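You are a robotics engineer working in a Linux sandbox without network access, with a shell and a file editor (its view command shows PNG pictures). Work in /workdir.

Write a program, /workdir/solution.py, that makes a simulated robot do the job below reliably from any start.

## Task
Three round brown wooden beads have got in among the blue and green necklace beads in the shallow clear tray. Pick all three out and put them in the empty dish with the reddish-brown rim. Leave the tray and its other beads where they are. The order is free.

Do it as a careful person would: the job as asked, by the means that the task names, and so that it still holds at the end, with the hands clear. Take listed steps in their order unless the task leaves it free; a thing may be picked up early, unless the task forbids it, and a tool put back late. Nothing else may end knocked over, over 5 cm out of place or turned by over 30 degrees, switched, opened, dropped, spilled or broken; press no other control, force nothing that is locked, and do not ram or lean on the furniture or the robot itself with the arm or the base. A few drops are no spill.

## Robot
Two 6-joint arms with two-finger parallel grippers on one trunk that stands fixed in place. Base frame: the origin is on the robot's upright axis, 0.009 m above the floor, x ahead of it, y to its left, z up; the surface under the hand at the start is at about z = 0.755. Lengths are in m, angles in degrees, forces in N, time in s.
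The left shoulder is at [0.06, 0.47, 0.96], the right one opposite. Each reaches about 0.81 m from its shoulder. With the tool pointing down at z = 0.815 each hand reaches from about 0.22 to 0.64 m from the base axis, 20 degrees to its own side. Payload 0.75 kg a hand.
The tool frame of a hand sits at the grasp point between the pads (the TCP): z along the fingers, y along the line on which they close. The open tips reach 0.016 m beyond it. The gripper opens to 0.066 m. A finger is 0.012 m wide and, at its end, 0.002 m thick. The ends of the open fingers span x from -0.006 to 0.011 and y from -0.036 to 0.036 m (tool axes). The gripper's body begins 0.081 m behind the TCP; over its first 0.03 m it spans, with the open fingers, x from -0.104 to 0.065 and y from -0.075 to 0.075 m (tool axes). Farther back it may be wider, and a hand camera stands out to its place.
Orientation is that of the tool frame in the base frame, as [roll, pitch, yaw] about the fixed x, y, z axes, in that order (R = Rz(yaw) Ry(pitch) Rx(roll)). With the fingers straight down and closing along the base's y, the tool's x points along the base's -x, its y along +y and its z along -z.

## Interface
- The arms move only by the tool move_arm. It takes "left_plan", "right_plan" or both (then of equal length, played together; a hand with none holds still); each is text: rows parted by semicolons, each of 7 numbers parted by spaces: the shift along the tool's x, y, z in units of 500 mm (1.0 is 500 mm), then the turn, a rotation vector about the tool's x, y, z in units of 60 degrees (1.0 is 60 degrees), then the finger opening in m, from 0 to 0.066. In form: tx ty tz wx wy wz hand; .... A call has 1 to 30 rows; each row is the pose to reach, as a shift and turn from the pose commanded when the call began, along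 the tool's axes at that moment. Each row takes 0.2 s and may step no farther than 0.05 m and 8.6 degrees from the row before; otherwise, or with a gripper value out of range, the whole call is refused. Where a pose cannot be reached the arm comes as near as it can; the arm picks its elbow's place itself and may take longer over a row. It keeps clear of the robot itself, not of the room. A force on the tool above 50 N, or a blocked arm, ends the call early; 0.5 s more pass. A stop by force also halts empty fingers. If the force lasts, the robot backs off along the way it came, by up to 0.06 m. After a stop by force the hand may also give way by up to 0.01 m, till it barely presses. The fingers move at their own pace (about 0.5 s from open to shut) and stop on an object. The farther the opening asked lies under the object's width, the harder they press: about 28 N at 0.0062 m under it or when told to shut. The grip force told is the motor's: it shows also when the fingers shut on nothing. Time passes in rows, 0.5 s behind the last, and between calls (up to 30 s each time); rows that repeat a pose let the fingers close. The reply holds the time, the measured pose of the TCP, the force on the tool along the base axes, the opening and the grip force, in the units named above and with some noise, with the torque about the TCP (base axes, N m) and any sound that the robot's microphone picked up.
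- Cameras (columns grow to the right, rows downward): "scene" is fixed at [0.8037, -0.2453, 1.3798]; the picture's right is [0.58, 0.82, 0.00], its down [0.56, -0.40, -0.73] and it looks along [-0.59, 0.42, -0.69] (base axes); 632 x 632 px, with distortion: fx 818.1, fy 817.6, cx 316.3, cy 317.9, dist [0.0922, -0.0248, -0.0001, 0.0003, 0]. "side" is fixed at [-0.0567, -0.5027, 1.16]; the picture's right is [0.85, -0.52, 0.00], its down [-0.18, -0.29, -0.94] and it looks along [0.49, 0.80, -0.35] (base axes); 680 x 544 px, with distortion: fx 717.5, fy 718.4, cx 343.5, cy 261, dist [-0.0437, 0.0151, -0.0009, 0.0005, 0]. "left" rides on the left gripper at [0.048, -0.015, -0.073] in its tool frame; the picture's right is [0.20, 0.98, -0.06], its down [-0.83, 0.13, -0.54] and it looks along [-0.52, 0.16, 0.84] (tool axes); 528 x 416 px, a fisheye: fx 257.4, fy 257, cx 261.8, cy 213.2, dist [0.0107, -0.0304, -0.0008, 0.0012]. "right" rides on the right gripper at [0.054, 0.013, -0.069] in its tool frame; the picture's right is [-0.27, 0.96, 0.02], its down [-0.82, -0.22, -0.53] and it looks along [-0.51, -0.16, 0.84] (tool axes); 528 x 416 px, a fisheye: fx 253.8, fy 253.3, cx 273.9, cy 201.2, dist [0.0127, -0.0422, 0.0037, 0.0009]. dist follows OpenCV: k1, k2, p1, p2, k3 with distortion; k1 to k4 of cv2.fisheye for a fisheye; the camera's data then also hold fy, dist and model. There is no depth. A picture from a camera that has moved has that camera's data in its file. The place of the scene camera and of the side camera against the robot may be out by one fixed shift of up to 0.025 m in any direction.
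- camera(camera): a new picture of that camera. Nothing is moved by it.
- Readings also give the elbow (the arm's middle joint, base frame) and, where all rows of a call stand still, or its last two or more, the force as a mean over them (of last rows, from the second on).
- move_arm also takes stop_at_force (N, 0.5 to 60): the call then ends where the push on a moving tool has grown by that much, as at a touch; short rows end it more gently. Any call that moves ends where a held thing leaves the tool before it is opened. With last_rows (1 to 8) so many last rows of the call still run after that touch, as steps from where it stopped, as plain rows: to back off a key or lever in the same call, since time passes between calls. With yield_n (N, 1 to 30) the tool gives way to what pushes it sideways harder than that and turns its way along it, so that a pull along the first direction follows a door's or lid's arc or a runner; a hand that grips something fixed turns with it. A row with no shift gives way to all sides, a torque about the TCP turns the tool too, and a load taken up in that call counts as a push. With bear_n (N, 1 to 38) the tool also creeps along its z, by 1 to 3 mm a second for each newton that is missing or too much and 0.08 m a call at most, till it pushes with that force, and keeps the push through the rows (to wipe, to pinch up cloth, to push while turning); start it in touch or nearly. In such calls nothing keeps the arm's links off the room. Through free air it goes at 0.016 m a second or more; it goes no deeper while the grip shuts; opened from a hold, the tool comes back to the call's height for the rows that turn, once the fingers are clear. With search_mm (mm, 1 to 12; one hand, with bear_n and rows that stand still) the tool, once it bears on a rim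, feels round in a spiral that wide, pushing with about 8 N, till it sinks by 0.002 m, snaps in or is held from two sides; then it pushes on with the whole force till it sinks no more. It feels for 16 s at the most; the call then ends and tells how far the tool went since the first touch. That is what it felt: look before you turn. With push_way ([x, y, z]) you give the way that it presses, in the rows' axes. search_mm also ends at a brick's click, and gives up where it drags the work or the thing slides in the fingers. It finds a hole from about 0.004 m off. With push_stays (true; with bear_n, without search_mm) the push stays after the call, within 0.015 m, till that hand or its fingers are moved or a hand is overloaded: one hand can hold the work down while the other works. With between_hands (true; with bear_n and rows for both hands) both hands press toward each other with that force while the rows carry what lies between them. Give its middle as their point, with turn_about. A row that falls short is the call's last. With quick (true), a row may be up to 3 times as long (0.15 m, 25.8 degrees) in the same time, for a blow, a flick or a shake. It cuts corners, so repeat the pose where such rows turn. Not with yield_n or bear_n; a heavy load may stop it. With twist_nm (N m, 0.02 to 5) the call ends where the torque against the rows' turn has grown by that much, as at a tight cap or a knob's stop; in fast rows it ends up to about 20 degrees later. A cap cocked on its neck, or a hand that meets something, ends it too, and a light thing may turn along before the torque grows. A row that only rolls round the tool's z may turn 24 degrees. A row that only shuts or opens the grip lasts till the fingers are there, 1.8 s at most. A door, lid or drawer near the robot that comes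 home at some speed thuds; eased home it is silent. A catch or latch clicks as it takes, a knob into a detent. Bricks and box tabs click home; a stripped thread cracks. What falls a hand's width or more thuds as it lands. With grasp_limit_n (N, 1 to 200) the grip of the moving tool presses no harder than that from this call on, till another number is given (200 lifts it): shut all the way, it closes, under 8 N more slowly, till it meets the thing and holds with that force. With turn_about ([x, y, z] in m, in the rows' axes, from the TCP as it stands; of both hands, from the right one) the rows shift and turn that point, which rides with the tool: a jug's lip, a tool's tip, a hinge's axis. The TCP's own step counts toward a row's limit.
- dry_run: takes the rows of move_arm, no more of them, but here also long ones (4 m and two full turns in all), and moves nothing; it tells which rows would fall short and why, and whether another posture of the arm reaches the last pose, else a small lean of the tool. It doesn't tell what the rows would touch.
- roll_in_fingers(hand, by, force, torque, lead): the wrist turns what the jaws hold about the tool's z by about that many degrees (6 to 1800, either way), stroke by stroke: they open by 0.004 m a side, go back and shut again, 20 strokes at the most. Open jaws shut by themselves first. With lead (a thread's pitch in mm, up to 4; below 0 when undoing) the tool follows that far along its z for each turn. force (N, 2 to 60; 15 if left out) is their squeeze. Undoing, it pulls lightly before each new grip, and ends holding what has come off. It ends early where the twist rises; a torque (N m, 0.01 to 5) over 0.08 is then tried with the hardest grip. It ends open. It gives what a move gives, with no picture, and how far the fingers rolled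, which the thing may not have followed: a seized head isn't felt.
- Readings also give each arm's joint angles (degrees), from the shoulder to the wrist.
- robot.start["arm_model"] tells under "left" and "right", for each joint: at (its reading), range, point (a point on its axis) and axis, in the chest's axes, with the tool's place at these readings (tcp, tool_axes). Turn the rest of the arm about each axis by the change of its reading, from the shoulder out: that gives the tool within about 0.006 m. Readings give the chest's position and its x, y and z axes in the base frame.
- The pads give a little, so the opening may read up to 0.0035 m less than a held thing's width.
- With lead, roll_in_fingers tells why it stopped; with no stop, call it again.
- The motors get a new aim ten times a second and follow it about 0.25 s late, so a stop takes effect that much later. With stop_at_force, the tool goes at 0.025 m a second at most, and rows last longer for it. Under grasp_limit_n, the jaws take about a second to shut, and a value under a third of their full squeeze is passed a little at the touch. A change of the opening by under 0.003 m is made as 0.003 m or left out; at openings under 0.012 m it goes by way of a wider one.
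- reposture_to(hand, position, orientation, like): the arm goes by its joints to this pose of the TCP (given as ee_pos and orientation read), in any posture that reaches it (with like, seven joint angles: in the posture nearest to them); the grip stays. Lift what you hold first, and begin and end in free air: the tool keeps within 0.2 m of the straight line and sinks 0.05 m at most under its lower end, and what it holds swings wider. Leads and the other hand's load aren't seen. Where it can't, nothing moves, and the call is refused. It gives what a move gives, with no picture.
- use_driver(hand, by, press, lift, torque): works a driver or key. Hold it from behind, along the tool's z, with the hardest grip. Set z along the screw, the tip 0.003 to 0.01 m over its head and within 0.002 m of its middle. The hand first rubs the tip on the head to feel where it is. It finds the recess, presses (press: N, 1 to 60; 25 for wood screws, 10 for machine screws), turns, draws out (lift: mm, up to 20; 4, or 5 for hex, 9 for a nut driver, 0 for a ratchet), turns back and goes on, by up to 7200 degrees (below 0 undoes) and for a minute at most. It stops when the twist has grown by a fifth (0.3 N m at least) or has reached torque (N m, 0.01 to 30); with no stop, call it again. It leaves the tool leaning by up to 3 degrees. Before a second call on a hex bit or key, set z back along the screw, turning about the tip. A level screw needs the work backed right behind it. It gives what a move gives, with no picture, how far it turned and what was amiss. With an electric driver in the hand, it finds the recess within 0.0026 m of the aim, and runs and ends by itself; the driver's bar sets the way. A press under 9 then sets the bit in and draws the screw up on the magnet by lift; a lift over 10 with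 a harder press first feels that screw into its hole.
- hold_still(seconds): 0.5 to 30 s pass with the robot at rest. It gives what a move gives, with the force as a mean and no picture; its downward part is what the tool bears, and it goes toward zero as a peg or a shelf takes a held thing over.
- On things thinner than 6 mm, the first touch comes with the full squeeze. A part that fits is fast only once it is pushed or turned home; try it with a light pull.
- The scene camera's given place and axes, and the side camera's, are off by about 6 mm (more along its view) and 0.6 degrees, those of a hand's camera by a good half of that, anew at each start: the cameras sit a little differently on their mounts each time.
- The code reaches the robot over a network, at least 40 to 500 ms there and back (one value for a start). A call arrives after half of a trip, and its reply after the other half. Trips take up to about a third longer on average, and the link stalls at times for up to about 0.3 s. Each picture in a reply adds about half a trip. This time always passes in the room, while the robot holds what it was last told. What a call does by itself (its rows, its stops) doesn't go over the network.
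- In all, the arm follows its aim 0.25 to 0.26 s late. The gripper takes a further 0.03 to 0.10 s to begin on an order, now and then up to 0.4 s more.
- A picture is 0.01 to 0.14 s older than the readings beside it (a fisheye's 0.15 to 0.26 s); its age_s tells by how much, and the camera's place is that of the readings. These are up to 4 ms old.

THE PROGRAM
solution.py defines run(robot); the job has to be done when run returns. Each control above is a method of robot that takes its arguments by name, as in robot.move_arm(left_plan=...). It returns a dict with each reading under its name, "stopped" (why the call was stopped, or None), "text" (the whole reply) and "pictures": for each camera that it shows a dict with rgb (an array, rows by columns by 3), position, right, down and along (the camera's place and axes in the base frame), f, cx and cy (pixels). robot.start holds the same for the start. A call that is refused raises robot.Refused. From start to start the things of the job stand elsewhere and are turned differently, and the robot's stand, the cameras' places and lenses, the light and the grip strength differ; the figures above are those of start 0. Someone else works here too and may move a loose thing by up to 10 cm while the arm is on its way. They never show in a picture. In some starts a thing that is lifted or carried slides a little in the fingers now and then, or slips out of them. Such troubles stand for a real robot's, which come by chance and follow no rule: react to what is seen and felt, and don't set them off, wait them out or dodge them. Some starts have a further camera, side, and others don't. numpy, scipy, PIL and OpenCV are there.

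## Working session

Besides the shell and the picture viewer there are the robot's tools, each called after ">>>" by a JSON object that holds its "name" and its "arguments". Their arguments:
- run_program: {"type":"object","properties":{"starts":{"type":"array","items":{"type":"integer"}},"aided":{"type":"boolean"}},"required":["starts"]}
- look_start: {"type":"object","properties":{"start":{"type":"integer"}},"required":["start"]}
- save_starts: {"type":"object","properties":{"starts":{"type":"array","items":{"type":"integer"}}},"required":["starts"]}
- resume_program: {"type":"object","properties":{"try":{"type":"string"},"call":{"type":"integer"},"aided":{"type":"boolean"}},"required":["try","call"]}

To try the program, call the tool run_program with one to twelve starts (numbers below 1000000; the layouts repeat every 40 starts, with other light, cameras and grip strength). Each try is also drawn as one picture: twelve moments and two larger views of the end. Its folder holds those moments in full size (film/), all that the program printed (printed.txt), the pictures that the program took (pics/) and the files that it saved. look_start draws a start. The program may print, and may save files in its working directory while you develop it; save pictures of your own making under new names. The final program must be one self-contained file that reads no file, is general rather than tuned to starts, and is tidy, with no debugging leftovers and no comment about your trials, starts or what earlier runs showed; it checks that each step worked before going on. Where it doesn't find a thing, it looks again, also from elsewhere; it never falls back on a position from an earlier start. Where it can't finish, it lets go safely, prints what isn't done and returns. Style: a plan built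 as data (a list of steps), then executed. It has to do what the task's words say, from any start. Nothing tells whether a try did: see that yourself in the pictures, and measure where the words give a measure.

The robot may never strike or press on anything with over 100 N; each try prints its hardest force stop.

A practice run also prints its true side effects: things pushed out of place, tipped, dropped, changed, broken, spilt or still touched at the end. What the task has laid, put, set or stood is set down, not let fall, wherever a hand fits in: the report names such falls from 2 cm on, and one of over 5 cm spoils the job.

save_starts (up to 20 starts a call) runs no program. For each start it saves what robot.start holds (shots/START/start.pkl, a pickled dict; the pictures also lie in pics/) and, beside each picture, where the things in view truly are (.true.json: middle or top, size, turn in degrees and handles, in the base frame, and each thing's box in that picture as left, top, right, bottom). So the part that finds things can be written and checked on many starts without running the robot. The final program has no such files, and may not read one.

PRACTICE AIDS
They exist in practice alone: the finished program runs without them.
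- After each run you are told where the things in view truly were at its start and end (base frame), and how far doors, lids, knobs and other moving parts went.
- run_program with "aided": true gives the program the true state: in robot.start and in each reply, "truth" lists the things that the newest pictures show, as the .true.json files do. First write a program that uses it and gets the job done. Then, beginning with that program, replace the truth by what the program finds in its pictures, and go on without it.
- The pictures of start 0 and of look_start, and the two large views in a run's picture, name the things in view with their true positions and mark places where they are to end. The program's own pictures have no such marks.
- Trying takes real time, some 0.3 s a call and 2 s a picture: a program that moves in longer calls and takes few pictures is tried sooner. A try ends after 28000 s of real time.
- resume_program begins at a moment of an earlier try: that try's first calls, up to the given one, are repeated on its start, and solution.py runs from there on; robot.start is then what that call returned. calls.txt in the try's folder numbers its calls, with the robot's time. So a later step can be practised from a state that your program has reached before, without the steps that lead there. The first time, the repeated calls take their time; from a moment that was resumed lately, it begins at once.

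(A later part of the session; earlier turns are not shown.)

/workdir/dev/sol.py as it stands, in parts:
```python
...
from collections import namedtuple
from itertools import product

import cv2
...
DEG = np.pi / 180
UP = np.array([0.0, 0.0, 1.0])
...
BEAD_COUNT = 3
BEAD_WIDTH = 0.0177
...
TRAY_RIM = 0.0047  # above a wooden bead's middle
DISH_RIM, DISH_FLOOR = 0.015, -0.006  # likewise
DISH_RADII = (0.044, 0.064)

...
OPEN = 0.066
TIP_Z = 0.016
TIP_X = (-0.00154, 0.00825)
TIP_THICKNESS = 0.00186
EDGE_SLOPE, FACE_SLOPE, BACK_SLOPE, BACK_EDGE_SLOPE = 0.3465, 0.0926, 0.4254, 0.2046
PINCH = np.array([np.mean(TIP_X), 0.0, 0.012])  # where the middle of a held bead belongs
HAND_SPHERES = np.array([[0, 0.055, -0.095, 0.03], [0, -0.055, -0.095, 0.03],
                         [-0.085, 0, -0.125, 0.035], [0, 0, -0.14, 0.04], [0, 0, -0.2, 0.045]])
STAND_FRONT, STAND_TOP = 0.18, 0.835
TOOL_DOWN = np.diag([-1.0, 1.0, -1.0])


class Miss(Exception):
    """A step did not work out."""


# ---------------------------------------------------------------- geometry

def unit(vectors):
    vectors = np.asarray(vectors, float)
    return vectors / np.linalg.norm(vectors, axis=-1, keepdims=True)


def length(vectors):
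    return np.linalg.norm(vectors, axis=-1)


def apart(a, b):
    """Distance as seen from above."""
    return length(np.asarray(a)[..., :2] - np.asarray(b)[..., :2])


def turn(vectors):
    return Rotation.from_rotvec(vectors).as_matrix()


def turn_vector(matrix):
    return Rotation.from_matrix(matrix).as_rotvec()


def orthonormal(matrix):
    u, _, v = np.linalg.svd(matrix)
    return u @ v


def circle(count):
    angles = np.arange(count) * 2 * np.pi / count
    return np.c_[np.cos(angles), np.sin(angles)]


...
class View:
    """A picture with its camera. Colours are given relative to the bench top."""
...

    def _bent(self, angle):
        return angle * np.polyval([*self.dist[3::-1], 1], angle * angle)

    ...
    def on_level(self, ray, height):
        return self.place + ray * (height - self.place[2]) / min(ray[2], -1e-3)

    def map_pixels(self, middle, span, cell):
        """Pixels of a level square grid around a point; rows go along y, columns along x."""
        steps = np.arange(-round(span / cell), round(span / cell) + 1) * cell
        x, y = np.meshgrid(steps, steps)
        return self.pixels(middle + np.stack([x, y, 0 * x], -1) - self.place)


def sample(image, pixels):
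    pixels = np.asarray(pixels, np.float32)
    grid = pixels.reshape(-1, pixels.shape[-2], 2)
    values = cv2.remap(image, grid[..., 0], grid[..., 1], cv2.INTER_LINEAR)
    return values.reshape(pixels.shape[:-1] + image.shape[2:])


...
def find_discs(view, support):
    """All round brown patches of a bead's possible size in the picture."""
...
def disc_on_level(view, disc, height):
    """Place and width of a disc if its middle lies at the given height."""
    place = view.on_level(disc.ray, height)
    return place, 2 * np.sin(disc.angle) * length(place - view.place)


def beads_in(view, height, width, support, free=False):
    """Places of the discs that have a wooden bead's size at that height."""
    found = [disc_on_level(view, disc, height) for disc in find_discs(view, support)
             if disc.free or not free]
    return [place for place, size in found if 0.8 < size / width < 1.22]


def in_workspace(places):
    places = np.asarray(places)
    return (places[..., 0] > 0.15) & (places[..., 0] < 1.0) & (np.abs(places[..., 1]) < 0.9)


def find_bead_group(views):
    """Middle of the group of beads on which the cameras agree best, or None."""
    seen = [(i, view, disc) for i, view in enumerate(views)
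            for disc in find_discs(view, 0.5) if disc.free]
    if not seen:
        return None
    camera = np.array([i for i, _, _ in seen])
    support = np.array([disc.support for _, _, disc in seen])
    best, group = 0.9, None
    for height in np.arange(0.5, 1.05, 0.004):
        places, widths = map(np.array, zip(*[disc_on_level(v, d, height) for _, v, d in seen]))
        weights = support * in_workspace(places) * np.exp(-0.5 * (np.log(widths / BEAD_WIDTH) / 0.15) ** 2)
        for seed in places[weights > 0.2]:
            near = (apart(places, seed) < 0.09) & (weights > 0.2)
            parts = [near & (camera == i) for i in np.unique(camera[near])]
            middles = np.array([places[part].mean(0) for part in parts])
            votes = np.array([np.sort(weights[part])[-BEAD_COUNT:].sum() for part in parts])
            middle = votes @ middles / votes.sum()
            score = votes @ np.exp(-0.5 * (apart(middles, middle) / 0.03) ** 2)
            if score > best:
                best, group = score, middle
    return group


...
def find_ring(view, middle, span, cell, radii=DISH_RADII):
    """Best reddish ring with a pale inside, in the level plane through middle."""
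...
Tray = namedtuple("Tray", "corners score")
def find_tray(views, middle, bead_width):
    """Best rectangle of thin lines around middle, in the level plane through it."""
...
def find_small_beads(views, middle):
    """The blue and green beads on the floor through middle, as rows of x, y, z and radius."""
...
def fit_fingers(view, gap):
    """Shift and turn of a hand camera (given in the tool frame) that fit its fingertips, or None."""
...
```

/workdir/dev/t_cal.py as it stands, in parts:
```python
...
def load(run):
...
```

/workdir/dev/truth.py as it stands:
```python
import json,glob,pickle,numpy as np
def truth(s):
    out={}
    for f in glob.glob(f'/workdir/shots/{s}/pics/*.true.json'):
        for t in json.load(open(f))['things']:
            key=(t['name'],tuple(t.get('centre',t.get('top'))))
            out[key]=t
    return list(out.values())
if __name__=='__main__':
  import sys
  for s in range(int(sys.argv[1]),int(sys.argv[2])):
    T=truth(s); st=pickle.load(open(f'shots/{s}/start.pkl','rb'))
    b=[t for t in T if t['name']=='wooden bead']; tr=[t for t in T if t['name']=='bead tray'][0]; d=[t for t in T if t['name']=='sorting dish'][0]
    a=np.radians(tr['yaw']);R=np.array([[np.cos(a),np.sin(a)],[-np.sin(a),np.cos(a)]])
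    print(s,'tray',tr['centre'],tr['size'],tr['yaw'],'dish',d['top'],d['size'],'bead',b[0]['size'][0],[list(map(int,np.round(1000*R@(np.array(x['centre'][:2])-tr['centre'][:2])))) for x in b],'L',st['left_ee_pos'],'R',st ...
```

```bash
cd /workdir/dev; cat > src/3_arm.py <<'EOF'
# ---------------------------------------------------------------- the arm

class Arm:
    """One arm with its hand camera. Places are calibrated ones; an attitude is the tool's
    lean away from the shoulder, its lean to the side and its roll."""

    def __init__(self, robot, hand):
        model, chest = robot.start["arm_model"][hand], np.array(robot.start["chest position"])
        self.robot, self.hand = robot, hand
        self.zero = np.radians(model["at"])[JOINTS]
        self.lowest, self.highest = np.radians(model["range"])[JOINTS].T
        self.pivots = chest + np.array(model["point"])[JOINTS]
        self.spins = unit(np.array(model["axis"])[JOINTS])
        self.tool = Pose(chest + model["tcp"], orthonormal(np.transpose(model["tool_axes"])))
        self.shoulder, elbow, wrist = self.pivots[[1, 2, 4]]
        self.links = length(elbow - self.shoulder) + length(wrist - elbow)
        self.hand_length = length(self.tool.place - wrist) + PINCH[2]
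        view = View(robot.start["pictures"][hand])
        self.told_mount = Pose((view.place - self.tool.place) @ self.tool.axes, self.tool.axes.T @ view.axes)
        self.mount = self.told_mount
        self.errors = np.zeros(9)  # of the joints' readings, and of the hand's place on the wrist
        self.calibrated = False
        self.joints = self.zero
        self.aim = self.inverse(Pose(self.tool.place, TOOL_DOWN), self.zero)
        self.slack = np.zeros(6)  # how far the aim leads to overcome the joints' friction
        self.opening, self.gap = OPEN, robot.start[hand + "_finger_gap"]

    def chain(self, joints):
        """The tool's pose at these joint angles, and its rates of change with them."""
        axes, shift, pivots, spins = np.eye(3), np.zeros(3), [], []
        for pivot, spin, step in zip(self.pivots, self.spins, turn(self.spins * (joints - self.zero)[:, None])):
            pivots.append(axes @ pivot + shift)
            spins.append(axes @ spin)
            shift, axes = shift + axes @ (pivot - step @ pivot), axes @ step
        place = axes @ self.tool.place + shift
        return Pose(place, axes @ self.tool.axes), np.c_[np.cross(spins, place - pivots), spins].T

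    def forward(self, joints):
        return self.chain(joints)[0]

    def inverse(self, pose, joints):
        for _ in range(40):
            (place, axes), rates = self.chain(joints)
            miss = np.r_[pose.place - place, turn_vector(pose.axes @ axes.T)]
            if length(miss) < 1e-6:
                break
            step = np.linalg.solve(rates.T @ rates + 1e-5 * np.eye(6), rates.T @ miss)
            joints = joints + step / max(1, length(step) / 0.2)
        return joints

    def true_tool(self, joints, errors):
        place, axes = self.forward(joints + errors[:6])
        return Pose(place + axes @ errors[6:], axes)

    def camera(self, joints, errors):
        place, axes = self.true_tool(joints, errors)
        return Pose(place + axes @ self.mount.place, axes @ self.mount.axes)

    def pinch(self):
        place, axes = self.true_tool(self.joints, self.errors)
        return Pose(place + axes @ PINCH, axes)

    def polar(self, point):
        """Distance and bearing from the shoulder's upright axis, and height."""
        x, y = point[:2] - self.shoulder[:2]
        return np.array([np.hypot(x, y), np.arctan2(y, x), point[2]])

    def point(self, distance, bearing, height):
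        return np.r_[self.shoulder[:2] + distance * np.array([np.cos(bearing), np.sin(bearing)]), height]

    def axes(self, point, attitudes):
        lean, side, roll = np.transpose(attitudes)
        return (turn(self.polar(point)[1] * UP) @ turn(np.stack([side, -lean, 0 * lean], -1))
                @ TOOL_DOWN @ turn(np.multiply.outer(roll, UP)))

    def attitude(self, pose):
        local = turn(-self.polar(pose.place)[1] * UP) @ pose.axes
        x, y, z = local[:, 2]
        lean, side = np.array([x, y]) / np.sinc(np.arctan2(np.hypot(x, y), -z) / np.pi)
        rolled = self.axes(pose.place, (lean, side, 0)).T @ pose.axes
        return np.array([lean, side, np.arctan2(rolled[1, 0], rolled[0, 0])])

    def reaches(self, places, axes):
        """Whether the pinch point can take these poses, well within the joints' ranges."""
        fingers = axes[..., 2]
        wrist = places - self.hand_length * fingers - self.shoulder
        fold = np.arccos(np.minimum(length(wrist) / self.links, 1))
        rise = np.arcsin(unit(wrist)[..., 2])
        slope = (rise - fold)[..., None]
        below_forearm = unit(wrist * [1, 1, 0]) * np.sin(slope) - UP * np.cos(slope)
        return (fold > LEAST_FOLD) & (rise + fold > LEAST_RISE) & ((fingers * below_forearm).sum(-1) > 0.3)

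    def hand_room(self, places, axes, floor):
        """Distance of the gripper's body from a floor and from the robot's stand."""
        spheres = np.r_[HAND_SPHERES, [[*self.mount.place, 0.018]]]
        x, _, z = np.moveaxis(places[..., None] + axes @ spheres[:, :3].T, -2, 0)
        stand = np.hypot(np.maximum(x - STAND_FRONT, 0), np.maximum(z - STAND_TOP, 0))
        return (np.minimum(z - floor, stand - 0.012) - spheres[:, 3]).min(-1)

    def facing(self, point, standoff=0.0, side=0.0, roll=0.0):
        """The most upright pose that points the fingers at a point from a distance, or None."""
        leans = sorted(np.arange(-40, 56, 2) * DEG, key=abs)
        axes = self.axes(point, [(lean, side, roll) for lean in leans])
        places = point - standoff * axes[..., 2]
        able = self.reaches(places, axes) & (self.hand_room(places, axes, point[2]) > 0)
        return Pose(places[able][0], axes[able][0]) if able.any() else None

    def go(self, pose, pace=0.02):
        """Bring the pinch point to a pose, on an arc around the shoulder."""
        if pose is None:
            raise Miss("the place is out of reach")
        now = self.pinch()
        start, end = (np.r_[self.polar(p.place), self.attitude(p)] for p in (now, pose))
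        change = end - start
        count = max(length(pose.place - now.place) / pace, length(change[[1, 3, 4, 5]]) / (4.5 * DEG))
        joints, slack, aims = self.joints, self.slack, []
        lead = self.aim - joints - slack
        for phase in np.linspace(0, np.pi, int(count) + 3)[1:]:
            state = start + change * (1 - np.cos(phase)) / 2
            place = self.point(*state[:3])
            axes = self.axes(place, state[3:])
            tool = Pose(place - axes @ (PINCH + self.errors[6:]), axes)
            step = self.inverse(tool, joints + self.errors[:6]) - self.errors[:6] - joints
            play = PLAY + PLAY_PER_REACH * apart(place - self.hand_length * axes[:, 2], self.shoulder)
            joints, slack = joints + step, np.clip(slack + 15 * step, -play, play)
            aims.append(np.clip(joints + lead + slack, self.lowest, self.highest))
        self.slack = slack
        self.follow(aims + aims[-1:] * 2)

    def shift(self, way, pace=0.02):
        place, axes = self.pinch()
        self.go(Pose(place + way, axes), pace)

    def set_fingers(self, opening):
        self.opening = opening
        self.follow([self.aim] * 2)

    def follow(self, aims):
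        """Send a path of joint aims as rows of allowed length."""
        path = [self.aim]
        for aim in aims:
            a, b = self.forward(path[-1]), self.forward(aim)
            rows = max(length(b.place - a.place) / 0.045, length(turn_vector(a.axes.T @ b.axes)) / (7.5 * DEG))
            path.extend(np.linspace(path[-1], aim, int(rows) + 2)[1:])
        for first in range(1, len(path), 28):
            self.send(path[first:first + 28])

    def send(self, aims):
        origin = self.forward(self.aim)
        rows = [[*(place - origin.place) @ origin.axes / 0.5, *turn_vector(origin.axes.T @ axes) / (60 * DEG),
                 self.opening] for place, axes in map(self.forward, aims)]
        plan = "; ".join(" ".join(f"{value:.6f}" for value in row) for row in rows)
        try:
            reply = self.robot.move_arm(**{self.hand + "_plan": plan}, grasp_limit_n=GRIP_FORCE)
        except self.robot.Refused as refusal:
            raise Miss(f"the move was refused: {refusal}") from refusal
        axes = Rotation.from_euler("xyz", reply[self.hand + "_orientation"], degrees=True).as_matrix()
        self.joints = self.inverse(Pose(np.array(reply[self.hand + "_ee_pos"]), axes),
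                                   np.radians(reply[self.hand + "_joint angles"])[JOINTS])
        self.aim, self.gap = aims[-1], reply[self.hand + "_finger_gap"]
        if reply["stopped"]:
            self.aim, self.slack = self.joints, np.zeros(6)
            raise Miss(f"the arm stopped: {reply['stopped']}")

    def look(self):
        """A new view from the hand camera, at its calibrated place."""
        view = take_view(self.robot, self.hand)
        axes = view.axes @ self.told_mount.axes.T
        self.joints = self.inverse(Pose(view.place - axes @ self.told_mount.place, axes), self.joints)
        return view.at(self.camera(self.joints, self.errors))


# Beads seen in one view: the arm's joint angles, the beads' numbers, their rays in camera axes and half angles.
Sighting = namedtuple("Sighting", "joints numbers rays angles")


def pair_up(seen, known):
    """Indices of the seen and the known places that match under a common shift, and that shift."""
    def under(shift):
        gaps = np.minimum(apart(seen[:, None] + shift, known), 0.008)
        rows, columns = linear_sum_assignment(gaps)
        close = gaps[rows, columns] < 0.008
        return gaps[rows, columns].sum() + 0.15 * length(shift[:2]), rows[close], columns[close], shift

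    return min((under(k - s) for s in seen for k in known), key=lambda pairing: pairing[0])[1:]


def fit_beads(arm, sightings, places, width, leeway):
    """The beads' places and width, and the arm's errors within their leeway, that fit all sightings."""
    def ray_misses(x):
        sideways, sizes = [], []
        for joints, numbers, rays, angles in sightings:
            camera = arm.camera(joints, arm.errors + x[:9] * leeway)
            towards = x[10:].reshape(-1, 3)[numbers] - camera.place
            sideways.append(towards - rays @ camera.axes.T * length(towards)[:, None])
            sizes.append(2 * np.sin(angles) * length(towards) - x[9])
        return np.concatenate(sideways), np.concatenate(sizes)

    def misses(x):
        sideways, sizes = ray_misses(x)
        heights = x[12::3]
        return np.r_[sideways.ravel() / 0.0002, sizes / 0.0005, (heights - heights.mean()) / 0.0004,
                     (x[9] - width) / 0.0008, x[:9]]

    x = least_squares(misses, np.r_[np.zeros(9), width, places.ravel()], loss="soft_l1", f_scale=3,
                      x_scale="jac", max_nfev=60).x
    scatter = np.percentile(length(ray_misses(x)[0]), 90)
    return x[10:].reshape(-1, 3), x[9], arm.errors + x[:9] * leeway, scatter


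EOF
cat > src/4_plan.py <<'EOF'
# ---------------------------------------------------------------- room for the fingers

def balls(middles, radius):
    middles = np.reshape(middles, (-1, 3))
    return np.c_[middles, np.full(len(middles), radius)]


def wall_balls(rim):
    """Small balls that fill the wall under the points of a rim."""
    return balls([rim - depth * UP for depth in (0, 0.004, 0.008)], 0.0008)


def tray_rim(tray):
    return np.concatenate([np.linspace(a, b, 45) for a, b in zip(tray.corners, np.roll(tray.corners, 1, 0))])


def dish_rim(dish):
    return dish.middle + np.c_[circle(150) * dish.radius, np.zeros(150)]


def finger_room(places, axes, gaps, obstacles):
    """For each pose of the pinch point, the least distance from the obstacles (balls) to the wedges
    that the fingers sweep between the two gaps."""
    obstacles = obstacles[apart(obstacles, places.mean(0)) < 0.035 + np.ptp(places, axis=0).max()]
    if not len(obstacles):
        return np.ones(len(places))
    x, y, z = np.moveaxis((obstacles[:, :3] - places[:, None]) @ axes + PINCH, -1, 0)
    back = np.maximum(TIP_Z - z, 0)
    outside = np.stack([
        (np.abs(x - PINCH[0]) - np.ptp(TIP_X) / 2 - EDGE_SLOPE * back) / np.hypot(1, EDGE_SLOPE),
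        np.maximum(min(gaps) / 2 - np.abs(y),
                   (np.abs(y) - max(gaps) / 2 - TIP_THICKNESS - BACK_SLOPE * back) / np.hypot(1, BACK_SLOPE)),
        z - TIP_Z], -1)
    distances = length(np.maximum(outside, 0)) + np.minimum(outside.max(-1), 0)
    return (distances - obstacles[:, 3]).min(1)


def risk(room):
    """Cost of passing something at this distance."""
    return np.logaddexp(0, (0.0005 - room) / 0.0008)


# The bead's place, the tool's axes, the bead's offset from the pinch point along them, and the opening.
Grasp = namedtuple("Grasp", "cost bead axes offset opening")


def best_grasp(arm, bead, width, obstacles):
    """The grasp of a bead that leaves the most room to the groups of obstacles, or None."""
    attitudes = np.array(list(product(range(-30, 56, 5), range(-30, 31, 6), range(-110, 111, 10)))) * DEG
    axes = arm.axes(bead, attitudes)
    able = (arm.reaches(bead, axes) & arm.reaches(bead - APPROACH[0][0] * axes[..., 2], axes)
            & (arm.hand_room(bead, axes, bead[2]) > 0))
    if not able.any():
        return None
    attitudes, axes = attitudes[able], axes[able]
    awkwardness = (0.35 * length(attitudes[:, :2]) ** 2 + 0.015 * attitudes[:, 2] ** 2 + axes[:, 2, 1] ** 2
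                   + risk(arm.hand_room(bead, axes, bead[2]) / 8))
    grasps = []
    for across, deeper, margin in product((-0.002, 0, 0.002), (0, 0.0015), (0.0028, 0.004)):
        offset, opening = np.array([across, 0, -deeper]), width + 2 * margin
        places = bead - axes @ offset
        tips = np.array(list(product(TIP_X, (-opening / 2, opening / 2), [TIP_Z]))) - PINCH
        floor_room = places[:, 2] + (axes[:, 2] @ tips.T).min(1) - bead[2] + width / 2
        costs = awkwardness + 0.5 * risk(floor_room) + 2 * risk(margin) + 50 * abs(across) - 70 * deeper
        for group in obstacles:
            costs = costs + risk(finger_room(places, axes, (width, opening), group))
        grasps.append(Grasp(costs.min(), bead, axes[costs.argmin()], offset, opening))
    return min(grasps, key=lambda grasp: grasp.cost)


def free_spot(dish, others, width, axes):
    """A place for a bead's middle on the dish's floor, clear of the beads already there."""
    spots = dish.middle - DISH_DEPTH * UP + width / 2 * UP + np.c_[
        np.concatenate([circle(24) * dish.radius * share for share in (0.3, 0.45)]), np.zeros(48)]
    others = balls(others, width / 2)
    bead_room = apart(spots[:, None], others).min(1, initial=1) - width
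    room = np.minimum(bead_room, finger_room(spots, axes, (width, width + RELEASE), others))
    costs = risk(room / 3) + 15 * apart(spots, dish.middle) - 2 * (spots - dish.middle) @ axes[:, 2]
    return spots[costs.argmin()]


EOF
cat > src/5_job.py <<'EOF'
# ---------------------------------------------------------------- the steps

class Job:
    """What is known so far."""

    def __init__(self, robot):
        self.robot = robot
        self.arms = [Arm(robot, hand) for hand in ("left", "right")]
        self.arm = None  # the working one
        self.lookouts = chain([None], cycle(LOOKOUTS))
        self.group = None  # middle of the beads still to be moved
        self.beads = np.zeros((0, 3))
        self.width = BEAD_WIDTH
        self.tray = self.dish = self.grasp = None
        self.obstacles = []
        self.in_dish = []

    def holding(self):
        return self.arm is not None and self.arm.opening == 0 and self.arm.gap > self.width - 0.006

    def loose(self, place):
        return self.dish is None or apart(place, self.dish.middle) > self.dish.radius


def go_to_lookout(job, arm, lookout):
    """Take an arm high over its own side of the bench."""
    distance, inward = lookout
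    height = arm.tool.place[2] if job.group is None else max(job.group[2] + 0.24, STAND_TOP + 0.08)
    if arm.pinch().place[2] < height - 0.08:
        reach, bearing, _ = arm.polar(arm.pinch().place)
        arm.go(arm.facing(arm.point(min(reach, 0.5), bearing, height)))
    arm.go(arm.facing(arm.point(distance, -inward * DEG * np.sign(arm.shoulder[1]), height)))


def locate(job):
    """Rough places of the loose beads and the dish, each time from another lookout."""
    lookout = next(job.lookouts)
    if lookout is None:
        views = [View(picture) for picture in job.robot.start["pictures"].values()]
    else:
        for arm in sorted(job.arms, key=lambda arm: arm is not job.arm):
            go_to_lookout(job, arm, lookout)
        views = [arm.look() for arm in job.arms]
        views += [take_view(job.robot, name) for name in ("scene", "side") if name in job.robot.start["pictures"]]
    level = find_bead_group(views, [None] * len(views)) if job.group is None else job.group
    if level is None:
        raise Miss("no wooden beads in sight")
    rings = [find_ring(view, np.array([0.5, 0, level[2] + DISH_RIM]), 0.75, 0.002) for view in views]
    best = max(rings, key=lambda ring: ring.score + sum(
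        other.score for other in rings if apart(ring.middle, other.middle) < 0.07))
    print("rings", [(r.middle, round(r.score, 2)) for r in rings])  # DEV
    if best.score < RING_SEEN:
        raise Miss("the dish is not in sight")
    group = find_bead_group(views, [ring if apart(ring.middle, best.middle) < 0.07 else best for ring in rings])
    job.group, job.dish = level if group is None else group, best
    print("group", group, "dish", best)  # DEV


def choose_arm(job):
    """Work with the arm that needs to lean its tool least, and park the other."""
    def effort(arm):
        poses = arm.facing(job.group), arm.facing(job.dish.middle)
        if None in poses:
            return 10 + apart(job.group, arm.shoulder)
        leans = [arm.attitude(pose)[0] for pose in poses]
        return leans[0] ** 2 + 0.5 * leans[1] ** 2 + 0.1 * apart(job.group, arm.shoulder) - 0.2 * arm.calibrated

    if not job.holding():
        job.arm = min(job.arms, key=effort)
    print("arm", job.arm.hand, [round(effort(a), 2) for a in job.arms])  # DEV
    for arm in job.arms:
        if arm is not job.arm:
            go_to_lookout(job, arm, LOOKOUTS[0])


def find_group_nearby(job, standoff):
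    """Point the hand camera at the loose beads, following them if they are not where they were."""
    for _ in range(3):
        job.arm.go(job.arm.facing(job.group, standoff))
        view = job.arm.look()
        group = find_bead_group([view], [job.dish])
        print("nearby", group)  # DEV
        if group is None:
            break
        job.group, moved = group, apart(group, job.group)
        if moved < 0.4 * standoff:
            return view
    raise Miss("the hand camera does not see the beads")


def measure_beads(job, viewpoints, leeway):
    """Fix the loose beads' places from several viewpoints; gives the views."""
    arm, shots, sightings, places = job.arm, [], [], np.zeros((0, 3))
    for standoff, side, roll in viewpoints:
        pose = arm.facing(job.group, standoff, side * DEG, roll * DEG)
        if pose is None:
            continue
        arm.go(pose)
        view = arm.look()
        shots.append((view, arm.joints))
        found = [(place, disc) for place, disc in beads_in(view, job.group[2], job.width, 0.55)
                 if apart(place, job.group) < 0.1 and job.loose(place)]
        if not found:
            continue
        seen, discs = np.array([place for place, _ in found]), [disc for _, disc in found]
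        numbers, shift = np.full(len(seen), -1), 0
        if len(places):
            rows, columns, shift = pair_up(seen, places)
            numbers[rows] = columns
        new = numbers < 0
        numbers[new] = len(places) + np.arange(new.sum())
        places = np.r_[places, seen[new] + shift]
        sightings.append(Sighting(arm.joints, numbers, np.array([disc.ray for disc in discs]) @ view.axes,
                                  np.array([disc.angle for disc in discs])))
    print("sightings", [list(map(int, s.numbers)) for s in sightings])  # DEV
    if len(sightings) < 0.65 * len(viewpoints):
        raise Miss("the beads show in too few pictures")
    places, width, errors, scatter = fit_beads(arm, sightings, places, job.width, leeway)
    print("fit", places, "w %.2f" % (width * 1e3), errors[:6] / DEG, errors[6:] * 1e3, "scatter %.2f" % (scatter * 1e3))  # DEV
    places = places[np.bincount(np.concatenate([s.numbers for s in sightings])) > len(sightings) / 2]
    if scatter > 0.0012 or not 0 < len(places) <= BEAD_COUNT:
        raise Miss("the pictures of the beads do not agree")
    job.beads, job.group, job.width, arm.errors = places, places.mean(0), width, errors
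    return [view.at(arm.camera(joints, errors)) for view, joints in shots]


def calibrate(job):
    """Find how the camera sits on the hand, and how far the joints' readings are out."""
    arm = job.arm
    arm.opening = OPEN
    views = [find_group_nearby(job, standoff) for standoff in (0.2, 0.13)]
    fits = [fit_fingers(view.at(arm.told_mount), arm.gap) for view in views]
    fits = [fit for fit in fits if fit is not None]
    print("finger fits", np.array(fits) * 1e3)  # DEV
    if not fits:
        raise Miss("the fingertips do not show clearly")
    change = np.mean(fits, axis=0)
    arm.mount = Pose(arm.told_mount.place + change[:3], turn(change[3:]) @ arm.told_mount.axes)
    measure_beads(job, CALIBRATION_VIEWS, ARM_LEEWAY)
    arm.calibrated = True
    job.dish = job.dish._replace(middle=np.r_[job.dish.middle[:2], job.group[2] + DISH_RIM])


def sight_dish(job):
    """Update the dish from a new picture; gives the view and how far the dish was off."""
    view = job.arm.look()
    ring = find_ring(view, job.dish.middle, 0.14, 0.0015)
    print("ring", ring)  # DEV
    if ring.score < RING_SEEN:
        raise Miss("the hand camera does not see the dish")
    ring = find_ring(view, ring.middle, 0.01, 0.0005, (ring.radius - 0.0015, ring.radius + 0.0015))
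    job.dish, off = ring, apart(ring.middle, job.dish.middle)
    return view, off


def beads_in_dish(job, view):
    height = job.dish.middle[2] - DISH_DEPTH + job.width / 2
    return [place for place, _ in beads_in(view, height, job.width, 0.5) if not job.loose(place)]


def inspect_dish(job):
    """Fix the dish's rim from two sides and count the beads in it."""
    arm = job.arm
    for _ in range(3):
        views, rings = [], []
        for roll in sorted((-45 * DEG, 45 * DEG), key=lambda roll: abs(roll - arm.attitude(arm.pinch())[2])):
            arm.go(arm.facing(job.dish.middle, 0.09, roll=roll))
            views.append(sight_dish(job)[0])
            rings.append(job.dish)
        middle, scatter = crossing([view.place for view in views], [ring.middle for ring in rings])
        print("dish", middle, "scatter %.2f" % (scatter * 1e3))  # DEV
        if scatter < 0.002 and abs(middle[2] - job.group[2] - DISH_RIM) < 0.025:
            scale = length(middle - views[-1].place) / length(job.dish.middle - views[-1].place)
            job.dish = job.dish._replace(middle=middle, radius=job.dish.radius * scale)
            job.in_dish = max((beads_in_dish(job, view) for view in views), key=len)
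            print("in dish", job.dish, job.in_dish)  # DEV
            return
    raise Miss("the pictures of the dish do not agree")


def survey(job):
    """Measure the loose beads and what stands around them."""
    job.arm.opening = OPEN
    find_group_nearby(job, 0.11)
    views = measure_beads(job, SURVEY_VIEWS, 0)
    tray = find_tray(views, job.group + TRAY_RIM * UP, job.width)
    if tray.score > TRAY_SEEN or job.tray is None:
        job.tray = tray
    job.obstacles = [wall_balls(np.r_[tray_rim(job.tray), dish_rim(job.dish)]),
                     find_small_beads(views, job.group - job.width / 2 * UP)]
    print("tray score %.2f" % tray.score, "small", len(job.obstacles[1]))  # DEV
    job.views = views  # DEV


def choose_grasp(job):
    """Take the bead that is easiest to get at."""
    grasps = [best_grasp(job.arm, bead, job.width,
                         [*job.obstacles, balls(np.delete(job.beads, i, 0), job.width / 2)])
              for i, bead in enumerate(job.beads)]
    job.grasp = min(filter(None, grasps), key=lambda grasp: grasp.cost, default=None)
    if job.grasp is None:
        raise Miss("no bead is within reach")
    dev_grasp(job, grasps)  # DEV


def sight_bead(job, bead):
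    """The bead's place, corrected across the line of sight by a new picture."""
    view = job.arm.look()
    places = [view.place + disc.ray * length(bead - view.place)
              for _, disc in beads_in(view, bead[2], job.width, 0.35)]
    place = min(places, key=lambda place: length(place - bead), default=None)
    if place is None or length(place - bead) > 0.003:
        raise Miss("the bead is no longer where it was")
    print("    sight", (place - bead) * 1e3, end=" ")  # DEV
    return place


def close_in(job):
    """Bring the open fingers around the bead, lining up anew at each stage."""
    arm, (_, bead, axes, offset, opening) = job.arm, job.grasp
    arm.opening = opening
    for standoff, tolerance in APPROACH:
        for _ in range(6):
            arm.go(Pose(bead - axes @ (offset + standoff * UP), axes), pace=0.01)
            bead = sight_bead(job, bead)
            place, axes = arm.pinch()
            miss = (bead - place) @ axes - offset - standoff * UP
            print("standoff", standoff, "miss", miss * 1e3, "att", turn_vector(axes.T @ job.grasp.axes) / DEG)  # DEV
            if (np.abs(miss) < tolerance).all():
                break
        else:
            raise Miss("the fingers do not settle on the bead")


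def grip(job):
    job.arm.set_fingers(0)
    print("gap %.1f" % (job.arm.gap * 1e3))  # DEV
    if not job.holding() or job.arm.gap > job.width + 0.002:
        job.arm.set_fingers(job.grasp.opening)
        raise Miss("the fingers did not close on the bead alone")


def check_held(job):
    print("held gap %.1f" % (job.arm.gap * 1e3))  # DEV
    if not job.holding():
        raise Miss("the bead slipped out")


def lift(job):
    job.arm.shift(0.02 * UP, pace=0.006)
    roll = job.arm.attitude(job.arm.pinch())[2]
    job.arm.go(job.arm.facing(job.grasp.bead + CARRY_HEIGHT * UP, roll=roll), pace=0.008)
    check_held(job)


def carry(job):
    """Take the bead, low over the bench, to above a free spot in the dish."""
    arm = job.arm
    for _ in range(4):
        over_dish = job.dish.middle + (CARRY_HEIGHT - DISH_RIM) * UP
        pose = arm.facing(over_dish)
        if pose is not None:
            spot = free_spot(job.dish, job.in_dish, job.width, pose.axes)
            pose = arm.facing(np.r_[spot[:2], over_dish[2]])
        arm.go(pose, pace=0.016)
        check_held(job)
        view, off = sight_dish(job)
        if off < 0.004:
            return
        job.in_dish = beads_in_dish(job, view)
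    raise Miss("the dish does not stay in place")


def lower(job):
    """Go down in small steps until the dish's floor stops the bead."""
    arm = job.arm
    resting = job.dish.middle[2] - DISH_DEPTH + job.width / 2
    spot = np.r_[arm.pinch().place[:2], resting]
    pose = arm.facing(spot)
    arm.go(pose and Pose(spot + 0.008 * UP, pose.axes), pace=0.007)
    stalls = 0
    while stalls < 2:
        check_held(job)
        height = arm.pinch().place[2]
        if height < resting - 0.012:
            raise Miss("the dish's floor is not where it should be")
        arm.shift(-0.0025 * UP)
        stalls = stalls + 1 if height - arm.pinch().place[2] < 0.0011 else 0
        print("  lower %.1f" % ((arm.pinch().place[2] - resting) * 1e3))  # DEV


def let_go(job):
    job.arm.set_fingers(job.width + RELEASE)
    back_off(job)


def back_off(job):
    """Draw the fingers out of the tray or the dish, and open them fully if they are empty."""
    arm = job.arm
    if arm is None:
        return
    place, axes = arm.pinch()
    rise = job.group[2] + CARRY_HEIGHT + 0.015 * (not job.holding()) - place[2]
    if rise > 0.005:
        arm.shift(axes[:, 2] * rise / axes[2, 2], pace=0.01)
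    if not job.holding():
        arm.opening = OPEN


def confirm(job, count):
    inspect_dish(job)
    if len(job.in_dish) < count:
        raise Miss(f"the dish shows {len(job.in_dish)} wooden beads instead of {count}")


def withdraw(job):
    """Leave the hand open and clear; a bead still held goes back to where it lay."""
    if job.holding():
        for height in (CARRY_HEIGHT, 0.01, 0):
            job.arm.go(Pose(job.grasp.bead + height * UP, job.grasp.axes), pace=0.01)
        let_go(job)
    if job.arm is not None:
        back_off(job)
        go_to_lookout(job, job.arm, LOOKOUTS[0])


# ---------------------------------------------------------------- the plan

# A step is skipped unless it is needed. When it misses, the plan goes back to the step named in retry.
Step = namedtuple("Step", "name action needed retry")


def build_plan():
    def unfinished(job):
        return len(job.in_dish) < BEAD_COUNT

    def bead_steps(count):
        def to_place(job):
            return len(job.in_dish) < count

        def to_fetch(job):
            return to_place(job) and not job.holding()

        return [Step("survey", survey, to_fetch, "locate"),
                Step("choose a grasp", choose_grasp, to_fetch, "locate"),
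                Step("close in", close_in, to_fetch, "survey"),
                Step("grip", grip, to_fetch, "survey"),
                Step("lift", lift, lambda job: to_place(job) and is_low(job), "survey"),
                Step("carry", carry, to_place, "locate"),
                Step("lower", lower, to_place, "inspect the dish"),
                Step("let go", let_go, to_place, "inspect the dish"),
                Step("confirm", partial(confirm, count=count), to_place, "inspect the dish")]

    def is_low(job):
        return job.arm.pinch().place[2] < job.grasp.bead[2] + 0.015

    plan = [Step("locate", locate, unfinished, "locate"),
            Step("choose the arm", choose_arm, unfinished, "locate"),
            Step("calibrate", calibrate, lambda job: not job.arm.calibrated, "locate"),
            Step("inspect the dish", inspect_dish, unfinished, "locate")]
    for count in range(1, BEAD_COUNT + 1):
        plan += bead_steps(count)
    return plan


def attempt(name, action, job):
    print("==", name)  # DEV
    try:
        action(job)
    except Miss as miss:
        print(f"{name}: {miss}")
        dev_miss(name, miss)  # DEV
        return False
    return True


def execute(plan, job):
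    index = misses = 0
    while index < len(plan) and misses < MOST_MISSES:
        step = plan[index]
        if not step.needed(job) or attempt(step.name, step.action, job):
            index += 1
        else:
            misses += 1
            attempt("back off", back_off, job)
            index = max(i for i in range(index + 1) if plan[i].name == step.retry)


def run(robot):
    job = Job(robot)
    execute(build_plan(), job)
    if not any(attempt("withdraw", withdraw, job) for _ in range(3)):
        print("Not done: the hand could not be taken clear.")
    if len(job.in_dish) < BEAD_COUNT:
        print(f"Not done: {BEAD_COUNT - len(job.in_dish)} of the wooden beads are not in the dish.")
    else:
        print("Done: all three wooden beads lie in the dish.")
EOF
cat > src/9_dev.py <<'EOF'


# ---------------------------------------------------------------- DEV
import pickle, time, traceback
np.set_printoptions(precision=4, suppress=True, linewidth=220)
DEV = dict(n=0, misses=[])


def dev_miss(name, miss):
    DEV["misses"].append(f"{name}: {str(miss)[:90]}")


def dev_grasp(job, grasps):
    g = job.grasp
    for x in grasps:
        if x: print("grasp cost %.2f" % x.cost, job.arm.attitude(Pose(x.bead, x.axes)) / DEG, x.offset * 1e3, "open %.1f" % (x.opening * 1e3))
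    p = (g.bead - g.axes @ g.offset)[None]
    others = balls([b for b in job.beads if length(b - g.bead) > 1e-6], job.width / 2)
    print("room", [round(float(finger_room(p, g.axes[None], (job.width, g.opening), o)[0]) * 1e3, 1) for o in [*job.obstacles, others]])
    cell, span, ims = 0.0004, 0.085, []
    mid = job.group + TRAY_RIM * UP
    def px(q): return tuple(int(round(v)) for v in (np.asarray(q)[:2] - mid[:2] + span) / cell)
    for v in job.views:
        im = np.clip(sample(v.rgb, v.map_pixels(mid, span, cell)) * 200, 0, 255).astype(np.uint8)[:, :, ::-1].copy()
        for c in job.tray.corners: cv2.circle(im, px(c), 3, (0, 0, 255), 1)
        for c in tray_rim(job.tray)[::5]: cv2.circle(im, px(c), 1, (0, 0, 255), -1)
        for b in job.obstacles[1]:
            cv2.circle(im, px(v.on_level(unit(b[:3] - v.place), mid[2])), int(b[3] / cell), (255, 0, 255), 1)
        for s in (-1, 1):
            a, b = [p[0] + g.axes @ (np.array([x, s * g.opening / 2, TIP_Z]) - PINCH) for x in TIP_X]
            cv2.line(im, px(a), px(b), (0, 160, 0), 2)
        ims.append(im[::-1])
    DEV["n"] += 1
    cv2.imwrite(f"survey{DEV['n']}.jpg", np.hstack(ims))


class Recorder:
    def __init__(self, robot):
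        self.robot, self.start, self.Refused, self.log = robot, robot.start, robot.Refused, [("start", None, robot.start)]
        self.time = 0

    def move_arm(self, **kw):
        r = self.robot.move_arm(**kw)
        self.log.append(("move", kw, r))
        self.time = r["time_s"]
        extra = [l for l in r["text"].split("\n") if not l.startswith(("time_s", "left", "right", "chest"))]
        if extra or r["stopped"]:
            print("!! call", len(self.log) - 1, r["stopped"], extra)
            DEV["misses"].append(f"call {len(self.log) - 1}: {str(extra)[:150]}")
        return r

    def camera(self, **kw):
        r = self.robot.camera(**kw)
        self.log.append(("cam", kw, r))
        return r


real_run = run


def run(robot):
    rec = Recorder(robot)
    try:
        real_run(rec)
    except Exception:
        traceback.print_exc()
        print(traceback.format_exc())
    pickle.dump(rec.log, open("log.pkl", "wb"))
    print("SUMMARY calls", len(rec.log), "time", rec.time, "cpu %.0f" % time.process_time(), DEV["misses"])
EOF
cat > build.py <<'EOF'
import sys,glob,re
final=len(sys.argv)>1 and sys.argv[1]=='final'
parts=sorted(glob.glob('/workdir/dev/src/[1-5]_*.py'))
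t=''.join(open(p).read() for p in parts)
clean=''.join(l for l in t.splitlines(True) if not l.rstrip().endswith('# DEV'))
dev=t+open('/workdir/dev/src/9_dev.py').read()
open('/workdir/dev/sol.py','w').write(dev)
if not (len(sys.argv)>1 and sys.argv[1]=='offline'):
    open('/workdir/solution.py','w').write(clean if final else dev)
EOF
python - <<'EOF'
import re
p='/workdir/dev/src/1_head.py'; t=open(p).read()
t=t.replace("from itertools import product\n","from copy import copy\nfrom functools import partial\nfrom itertools import chain, cycle, product\n")
t=t.replace("DISH_RIM, DISH_FLOOR = 0.015, -0.006  # likewise\n","DISH_RIM = 0.015  # likewise\nDISH_DEPTH = 0.021\n")
t=t.replace("TOOL_DOWN = np.diag([-1.0, 1.0, -1.0])\n",'''TOOL_DOWN = np.diag([-1.0, 1.0, -1.0])
JOINTS = [0, 1, 3, 4, 5, 6]  # the readings that move
LEAST_FOLD, LEAST_RISE = 10 * DEG, 13 * DEG  # half the elbow's bend; the upper arm's slope
PLAY = np.array([0.12, 0, 0.3, 0.2, 0.2, 0.2]) * DEG  # how far friction keeps each joint behind its aim
PLAY_PER_REACH = np.array([0, 2.3, 0, 0, 0, 0]) * DEG
ARM_LEEWAY = np.array([0.1 * DEG] + [2.5 * DEG] * 5 + [0.0007] * 3)

# The way of working.
GRIP_FORCE = 15
CARRY_HEIGHT = 0.043
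RELEASE = 0.008  # how much wider than a bead the fingers open in the dish
RING_SEEN, TRAY_SEEN = 0.25, 0.25  # least scores
MOST_MISSES = 16
LOOKOUTS = [(0.24, 0), (0.36, 40), (0.3, -25), (0.42, 15)]  # distance from the shoulder, degrees inward
# Viewpoints: distance of the fingers, side lean and roll in degrees.
CALIBRATION_VIEWS = [(0.12, 0, 0), (0.08, 0, -60), (0.08, -18, -20), (0.065, 0, 0), (0.08, 18, 20), (0.08, 0, 60)]
SURVEY_VIEWS = [(0.075, 0, -50), (0.075, 0, 0), (0.075, 0, 50)]
# Stages of closing in: distance to go, and the miss allowed along the tool's axes.
APPROACH = [(0.045, (0.005, 0.005, 0.008)), (0.024, (0.002, 0.002, 0.004)), (0.014, (0.001, 0.001, 0.003)),
            (0.006, (0.0015, 0.0015, 0.003)), (0.0, (0.0015, 0.0015, 0.001))]

Pose = namedtuple("Pose", "place axes")
''')
t=t.replace("def circle(count):",'''def crossing(starts, throughs):
    """The point nearest to some lines, and its greatest distance from them."""
    starts = np.asarray(starts)
    across = np.array([np.eye(3) - np.outer(way, way) for way in unit(throughs - starts)])
    point = np.linalg.lstsq(across.sum(0), np.einsum("nij,nj->i", across, starts), rcond=None)[0]
    return point, length(np.einsum("nij,nj->ni", across, point - starts)).max()


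def circle(count):''')
open(p,'w').write(t.rstrip('\n')+'\n\n\n')
p='/workdir/dev/src/2_vision.py'; t=open(p).read()
t=t.replace('''    def _bent(self, angle):''','''    def at(self, pose):
        """The same picture with the camera at another pose."""
        view = copy(self)
        view.place, view.axes = pose
        return view

    def _bent(self, angle):''')
t=t.replace('''def sample(image, pixels):''','''def take_view(robot, camera):
    return View(robot.camera(camera=camera)["pictures"][camera])


def sample(image, pixels):''')
a=t.index("def beads_in(");b=t.index("def in_workspace")
t=t[:a]+'''def beads_in(view, height, width, support):
    """Place and disc of each brown patch that has a wooden bead's size at that height."""
    found = [(*disc_on_level(view, disc, height), disc) for disc in find_discs(view, support)]
    return [(place, disc) for place, size, disc in found if 0.8 < size / width < 1.22]


'''+t[b:]
t=t.replace('''def find_bead_group(views):
    """Middle of the group of beads on which the cameras agree best, or None."""
    seen = [(i, view, disc) for i, view in enumerate(views)
            for disc in find_discs(view, 0.5) if disc.free]''','''def find_bead_group(views, dishes):
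    """Middle of the group of beads on which the cameras agree best, or None.
    Beads within the dish, where one is given for a view, do not count."""
    seen = [(i, view, disc) for i, (view, dish) in enumerate(zip(views, dishes))
            for disc in find_discs(view, 0.5) if disc.free
            if dish is None or apart(view.on_level(disc.ray, dish.middle[2]), dish.middle) > dish.radius]''')
t=t.replace("best, group = 0.9, None","best, group = 0.5, None")
open(p,'w').write(t.rstrip('\n')+'\n\n\n')
EOF
python build.py offline
cat > t_reach.py <<'EOF'
import pickle,time,types
from sol import *
from truth import truth
np.set_printoptions(precision=0,suppress=True,linewidth=220)
for s in range(40):
    st=pickle.load(open(f'../shots/{s}/start.pkl','rb'));T=truth(s)
    B=np.array([t['centre'] for t in T if t['name']=='wooden bead']);D=[t for t in T if 'top' in t][0]; tr=[t for t in T if t['name']=='bead tray'][0]
    job=Job(types.SimpleNamespace(start=st)); job.group=B.mean(0); w=tr['size'][0]/5.52
    dm=np.r_[D['top'][:2],job.group[2]+DISH_RIM]
    L=[[ (lambda p: 99 if p is None else a.attitude(p)[0]/DEG)(a.facing(x)) for x in (job.group,dm-.012*UP)] for a in job.arms]
    i=int(np.argmin([l[0]**2+.5*l[1]**2 for l in L])); arm=job.arms[i]
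    R=turn(np.radians(tr['yaw'])*UP); c=np.r_[tr['centre'][:2],job.group[2]+TRAY_RIM]
    tray=Tray(c+(np.array([[-1,-1,0],[1,-1,0],[1,1,0],[-1,1,0]])*(np.r_[tr['size'][:2],0]-.001)/2)@R.T,1)
    out=[];t0=time.time()
    while len(B):
        gs=[best_grasp(arm,b,w,[wall_balls(tray_rim(tray)),balls(np.delete(B,k,0),w/2)]) for k,b in enumerate(B)]
        if not any(gs): out.append('NONE');break
        k=int(np.argmin([g.cost if g else 99 for g in gs]));g=gs[k];B=np.delete(B,k,0)
        p=(g.bead-g.axes@g.offset)[None]
        room=min(finger_room(p,g.axes[None],(w,g.opening),o)[0] for o in [wall_balls(tray_rim(tray)),balls(B,w/2)])
        out.append('%.2f %s r%.1f h%.0f'%(g.cost,arm.attitude(Pose(g.bead,g.axes))/DEG,room*1e3,1e3*arm.hand_room(g.bead,g.axes,g.bead[2])))
    print(s,np.array(L).ravel(),arm.hand[0],' | '.join(out),'%.1fs'%(time.time()-t0))
EOF
python t_reach.py
```

```text
0 [ 4.  0. 99.  0.] l -0.03 [ 0.  0. 70.] r5.2 h55 | 0.12 [  5. -12.  80.] r3.6 h42 | 0.58 [15.  0. 80.] r1.6 h47 1.5s
1 [14. 99. 12.  0.] r 0.13 [ 10. -12.  40.] r3.2 h34 | 0.16 [ 15.  12. -50.] r3.5 h29 | 0.44 [ 20.  18. -60.] r3.4 h19 0.6s
2 [22. 99. 28.  0.] r 0.95 [40.  0. -0.] r7.7 h4 | 1.21 [25.  6. 50.] r1.9 h34 | 2.15 [ 30. -18.  30.] r-0.6 h12 0.4s
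3 [ 0.  0. 99.  0.] l 0.14 [ 5. -0.  0.] r2.7 h48 | 0.15 [-15.   6.  30.] r3.1 h59 | -0.02 [-5. -0.  0.] r3.9 h55 2.0s
4 [30. 22. 99.  0.] l 0.09 [25. -6. 10.] r4.3 h27 | 0.56 [ 35. -12.  10.] r2.5 h12 | 1.19 [30.  6. 80.] r3.7 h24 0.3s
5 [ 8. 20. 34.  0.] l -0.03 [5. 0. 0.] r3.3 h46 | 0.07 [ 15. -18.  50.] r5.2 h26 | 0.21 [10.  6. 80.] r2.6 h50 0.8s
6 [ 0.  0. 99. 14.] l 0.06 [-10.  -0.   0.] r2.7 h64 | 0.14 [  5.   0. -90.] r2.8 h55 | -0.05 [ 0.  0. -0.] r8.1 h55 2.1s
7 [34.  0. 99. 26.] l 0.83 [ 35.  12. -20.] r2.4 h10 | 2.00 [ 25.  -6. -10.] r-0.7 h29 | NONE 0.3s
8 [-4.  0. 99. 99.] l 0.12 [-5. -0. 80.] r3.1 h56 | -0.03 [-5.  0. -0.] r4.5 h59 | 0.18 [  0.   6. -10.] r3.9 h52 1.3s
9 [38. 14. 99.  0.] l 0.98 [35. -6. 30.] r2.9 h7 | 2.01 [40.  6. 30.] r1.9 h3 | 3.01 [  45.  -18. -110.] r2.4 h2 0.1s
10 [32. 14. 16.  0.] r 0.22 [25. -6. 10.] r3.1 h25 | 0.78 [ 15.   6. -30.] r1.4 h37 | 0.09 [15. -0. 10.] r6.1 h39 1.0s
11 [18. 99. 28.  0.] r 0.84 [25.  6.  0.] r0.7 h26 | 1.06 [35. -6. 50.] r2.4 h22 | 0.41 [35.  0. -0.] r11.2 h11 0.4s
12 [ 0. 20. 16.  0.] l -0.04 [ 0.  0. 30.] r4.5 h51 | 0.14 [-10.  12.  60.] r3.2 h59 | 0.16 [ 5. -6. 50.] r3.0 h43 1.6s
13 [-8.  0. 99. 99.] l 0.13 [  0.   0. -30.] r2.6 h30 | 0.20 [-20. -18. -40.] r3.9 h25 | 0.26 [-15.  -6. -30.] r3.0 h17 1.1s
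14 [ 0. 36. 28.  0.] l -0.02 [  5.   0. -10.] r3.0 h45 | -0.04 [ 5. -6. 50.] r5.0 h42 | 0.01 [ 0.  6. 80.] r3.0 h54 1.1s
15 [ 0.  0. 99. 99.] l 0.06 [-0.  6. 60.] r3.3 h53 | -0.05 [  0.   0. -20.] r6.7 h50 | 0.18 [-10.  -6. -30.] r3.6 h58 1.9s
16 [16. 10. 20.  0.] l 0.04 [10. -6. 40.] r4.5 h39 | 0.30 [20. -6. 40.] r2.7 h28 | 0.52 [ 25. -18.  50.] r3.2 h15 0.4s
17 [12. 99.  0.  0.] r -0.03 [ 0.  0. 60.] r4.2 h51 | 0.15 [ 0.  0. 70.] r2.5 h51 | 0.16 [ 5. -0. 70.] r2.9 h51 2.1s
18 [ 0. 99. 24.  0.] r 0.28 [30.  0.  0.] r9.5 h17 | 0.92 [25.  0. 50.] r2.2 h38 | 1.27 [ 20.   0. -10.] r-0.0 h30 0.5s
19 [20. 99.  6.  0.] r 0.04 [ 10.   6. -10.] r3.5 h43 | -0.01 [ 5. -0. 70.] r5.9 h51 | 0.17 [ 10. -12.  80.] r3.2 h40 0.8s
20 [ 2.  6. 26.  0.] l 0.16 [ 10.  18. -60.] r3.3 h31 | 0.24 [  5.  -6. -30.] r3.2 h52 | -0.02 [  0.   0. -70.] r4.4 h52 1.5s
21 [ 8. 99. 99. 99.] l 0.14 [  5. -12.  50.] r2.9 h41 | 0.03 [ 10.   6. -40.] r5.1 h42 | 0.18 [ 15.   6. -40.] r2.7 h38 0.6s
22 [ 0.  0. 99. 30.] l -0.04 [  0.   0. -60.] r5.4 h51 | 0.10 [  5.  12. -70.] r2.6 h38 | 0.43 [-10.   6. -80.] r1.8 h43 2.2s
23 [ 0.  0. 99. 34.] l 0.04 [-5.  0. -0.] r2.5 h56 | -0.03 [  0.   0. -70.] r5.0 h52 | 0.14 [ -0.   6. -80.] r3.4 h46 1.9s
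24 [ 0. 38. 99.  0.] l 0.15 [ 0.  0. 60.] r2.4 h53 | 0.15 [-5. 12. 60.] r2.5 h61 | 0.78 [ 10. -12. -30.] r1.0 h47 1.5s
25 [24.  0. 18.  0.] r 0.31 [25. -6. 20.] r2.4 h23 | 1.01 [ 15.  18. -20.] r1.2 h30 | 0.13 [20. -6. 20.] r5.3 h29 0.7s
26 [ 0. 10. 36.  0.] l 0.06 [  0.   0. -10.] r3.2 h52 | -0.03 [ 0.  0. 70.] r6.5 h52 | 0.21 [-0.  6. 90.] r2.4 h57 1.5s
27 [99. 99.  0.  0.] r 0.07 [ 0. -6. -0.] r2.9 h54 | -0.04 [ 0.  0. 70.] r5.2 h56 | 0.10 [-0. 12. 90.] r2.6 h63 1.7s
28 [28.  8.  0. 99.] l 0.25 [ 25. -12.  20.] r4.1 h20 | 0.51 [ 30. -12.  20.] r2.9 h13 | 2.09 [35.  6. 80.] r2.5 h15 0.4s
29 [12. 20. 99. 10.] l 0.14 [ 15.  18. -50.] r2.7 h28 | -0.04 [10. -6. 30.] r5.1 h43 | 0.15 [ 20. -18.  40.] r3.2 h23 0.9s
30 [28.  4. 99. 18.] l 0.27 [ 25.  12. -30.] r2.7 h21 | 0.86 [ 25.  -6. -80.] r2.8 h32 | 1.67 [  35.  -12. -110.] r2.0 h20 0.4s
31 [12. 16. 99.  0.] l 0.23 [  5.  -6. -10.] r2.6 h53 | 0.27 [15.  0. 50.] r3.3 h42 | 0.01 [15.  0.  0.] r9.0 h39 0.8s
32 [ 0. 32. 99.  0.] l -0.04 [ 5.  0. 30.] r6.7 h47 | 0.04 [-5.  6. 40.] r2.5 h58 | 1.93 [   5.  -30. -100.] r-0.5 h30 1.5s
33 [ 0. 22. 99.  0.] l -0.05 [ 0.  0. 70.] r5.7 h52 | 0.09 [-0. 18. 90.] r2.8 h58 | 0.17 [ 0. -6.  0.] r2.2 h52 1.8s
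34 [22.  8. 40.  0.] l 0.07 [ 20.  12. -30.] r4.9 h24 | 0.48 [ 30.  12. -40.] r3.4 h16 | 0.55 [ 20.   0. -60.] r2.1 h41 0.7s
35 [22. 38. 99.  0.] l 0.23 [30.  0.  0.] r5.1 h16 | 0.34 [15.  6. 30.] r2.8 h35 | 0.88 [ 25. -18.   0.] r1.6 h25 0.5s
36 [ 0.  0. 99. 16.] l 0.10 [  0.   0. -70.] r3.0 h52 | -0.05 [ 0.  0. 20.] r8.4 h52 | 0.20 [-5.  6. 20.] r3.2 h57 1.6s
37 [ 0.  0. 16.  0.] l -0.04 [  5.   6. -50.] r5.7 h45 | 0.03 [  5.   6. -60.] r2.7 h45 | 0.11 [ -5.  -0. -60.] r2.9 h53 1.4s
38 [ 0.  0. 99. 99.] l 0.14 [ -5.  -0. -80.] r3.4 h27 | 0.17 [-20.  -6. -10.] r8.5 h24 | 0.29 [ 0. -6.  0.] r2.4 h25 1.2s
39 [99. 99. 10.  0.] r 0.13 [15.  0. 20.] r3.6 h41 | 0.04 [ 10.  12. -50.] r6.8 h39 | 0.30 [ 10.  -6. -60.] r3.1 h52 1.0s
```

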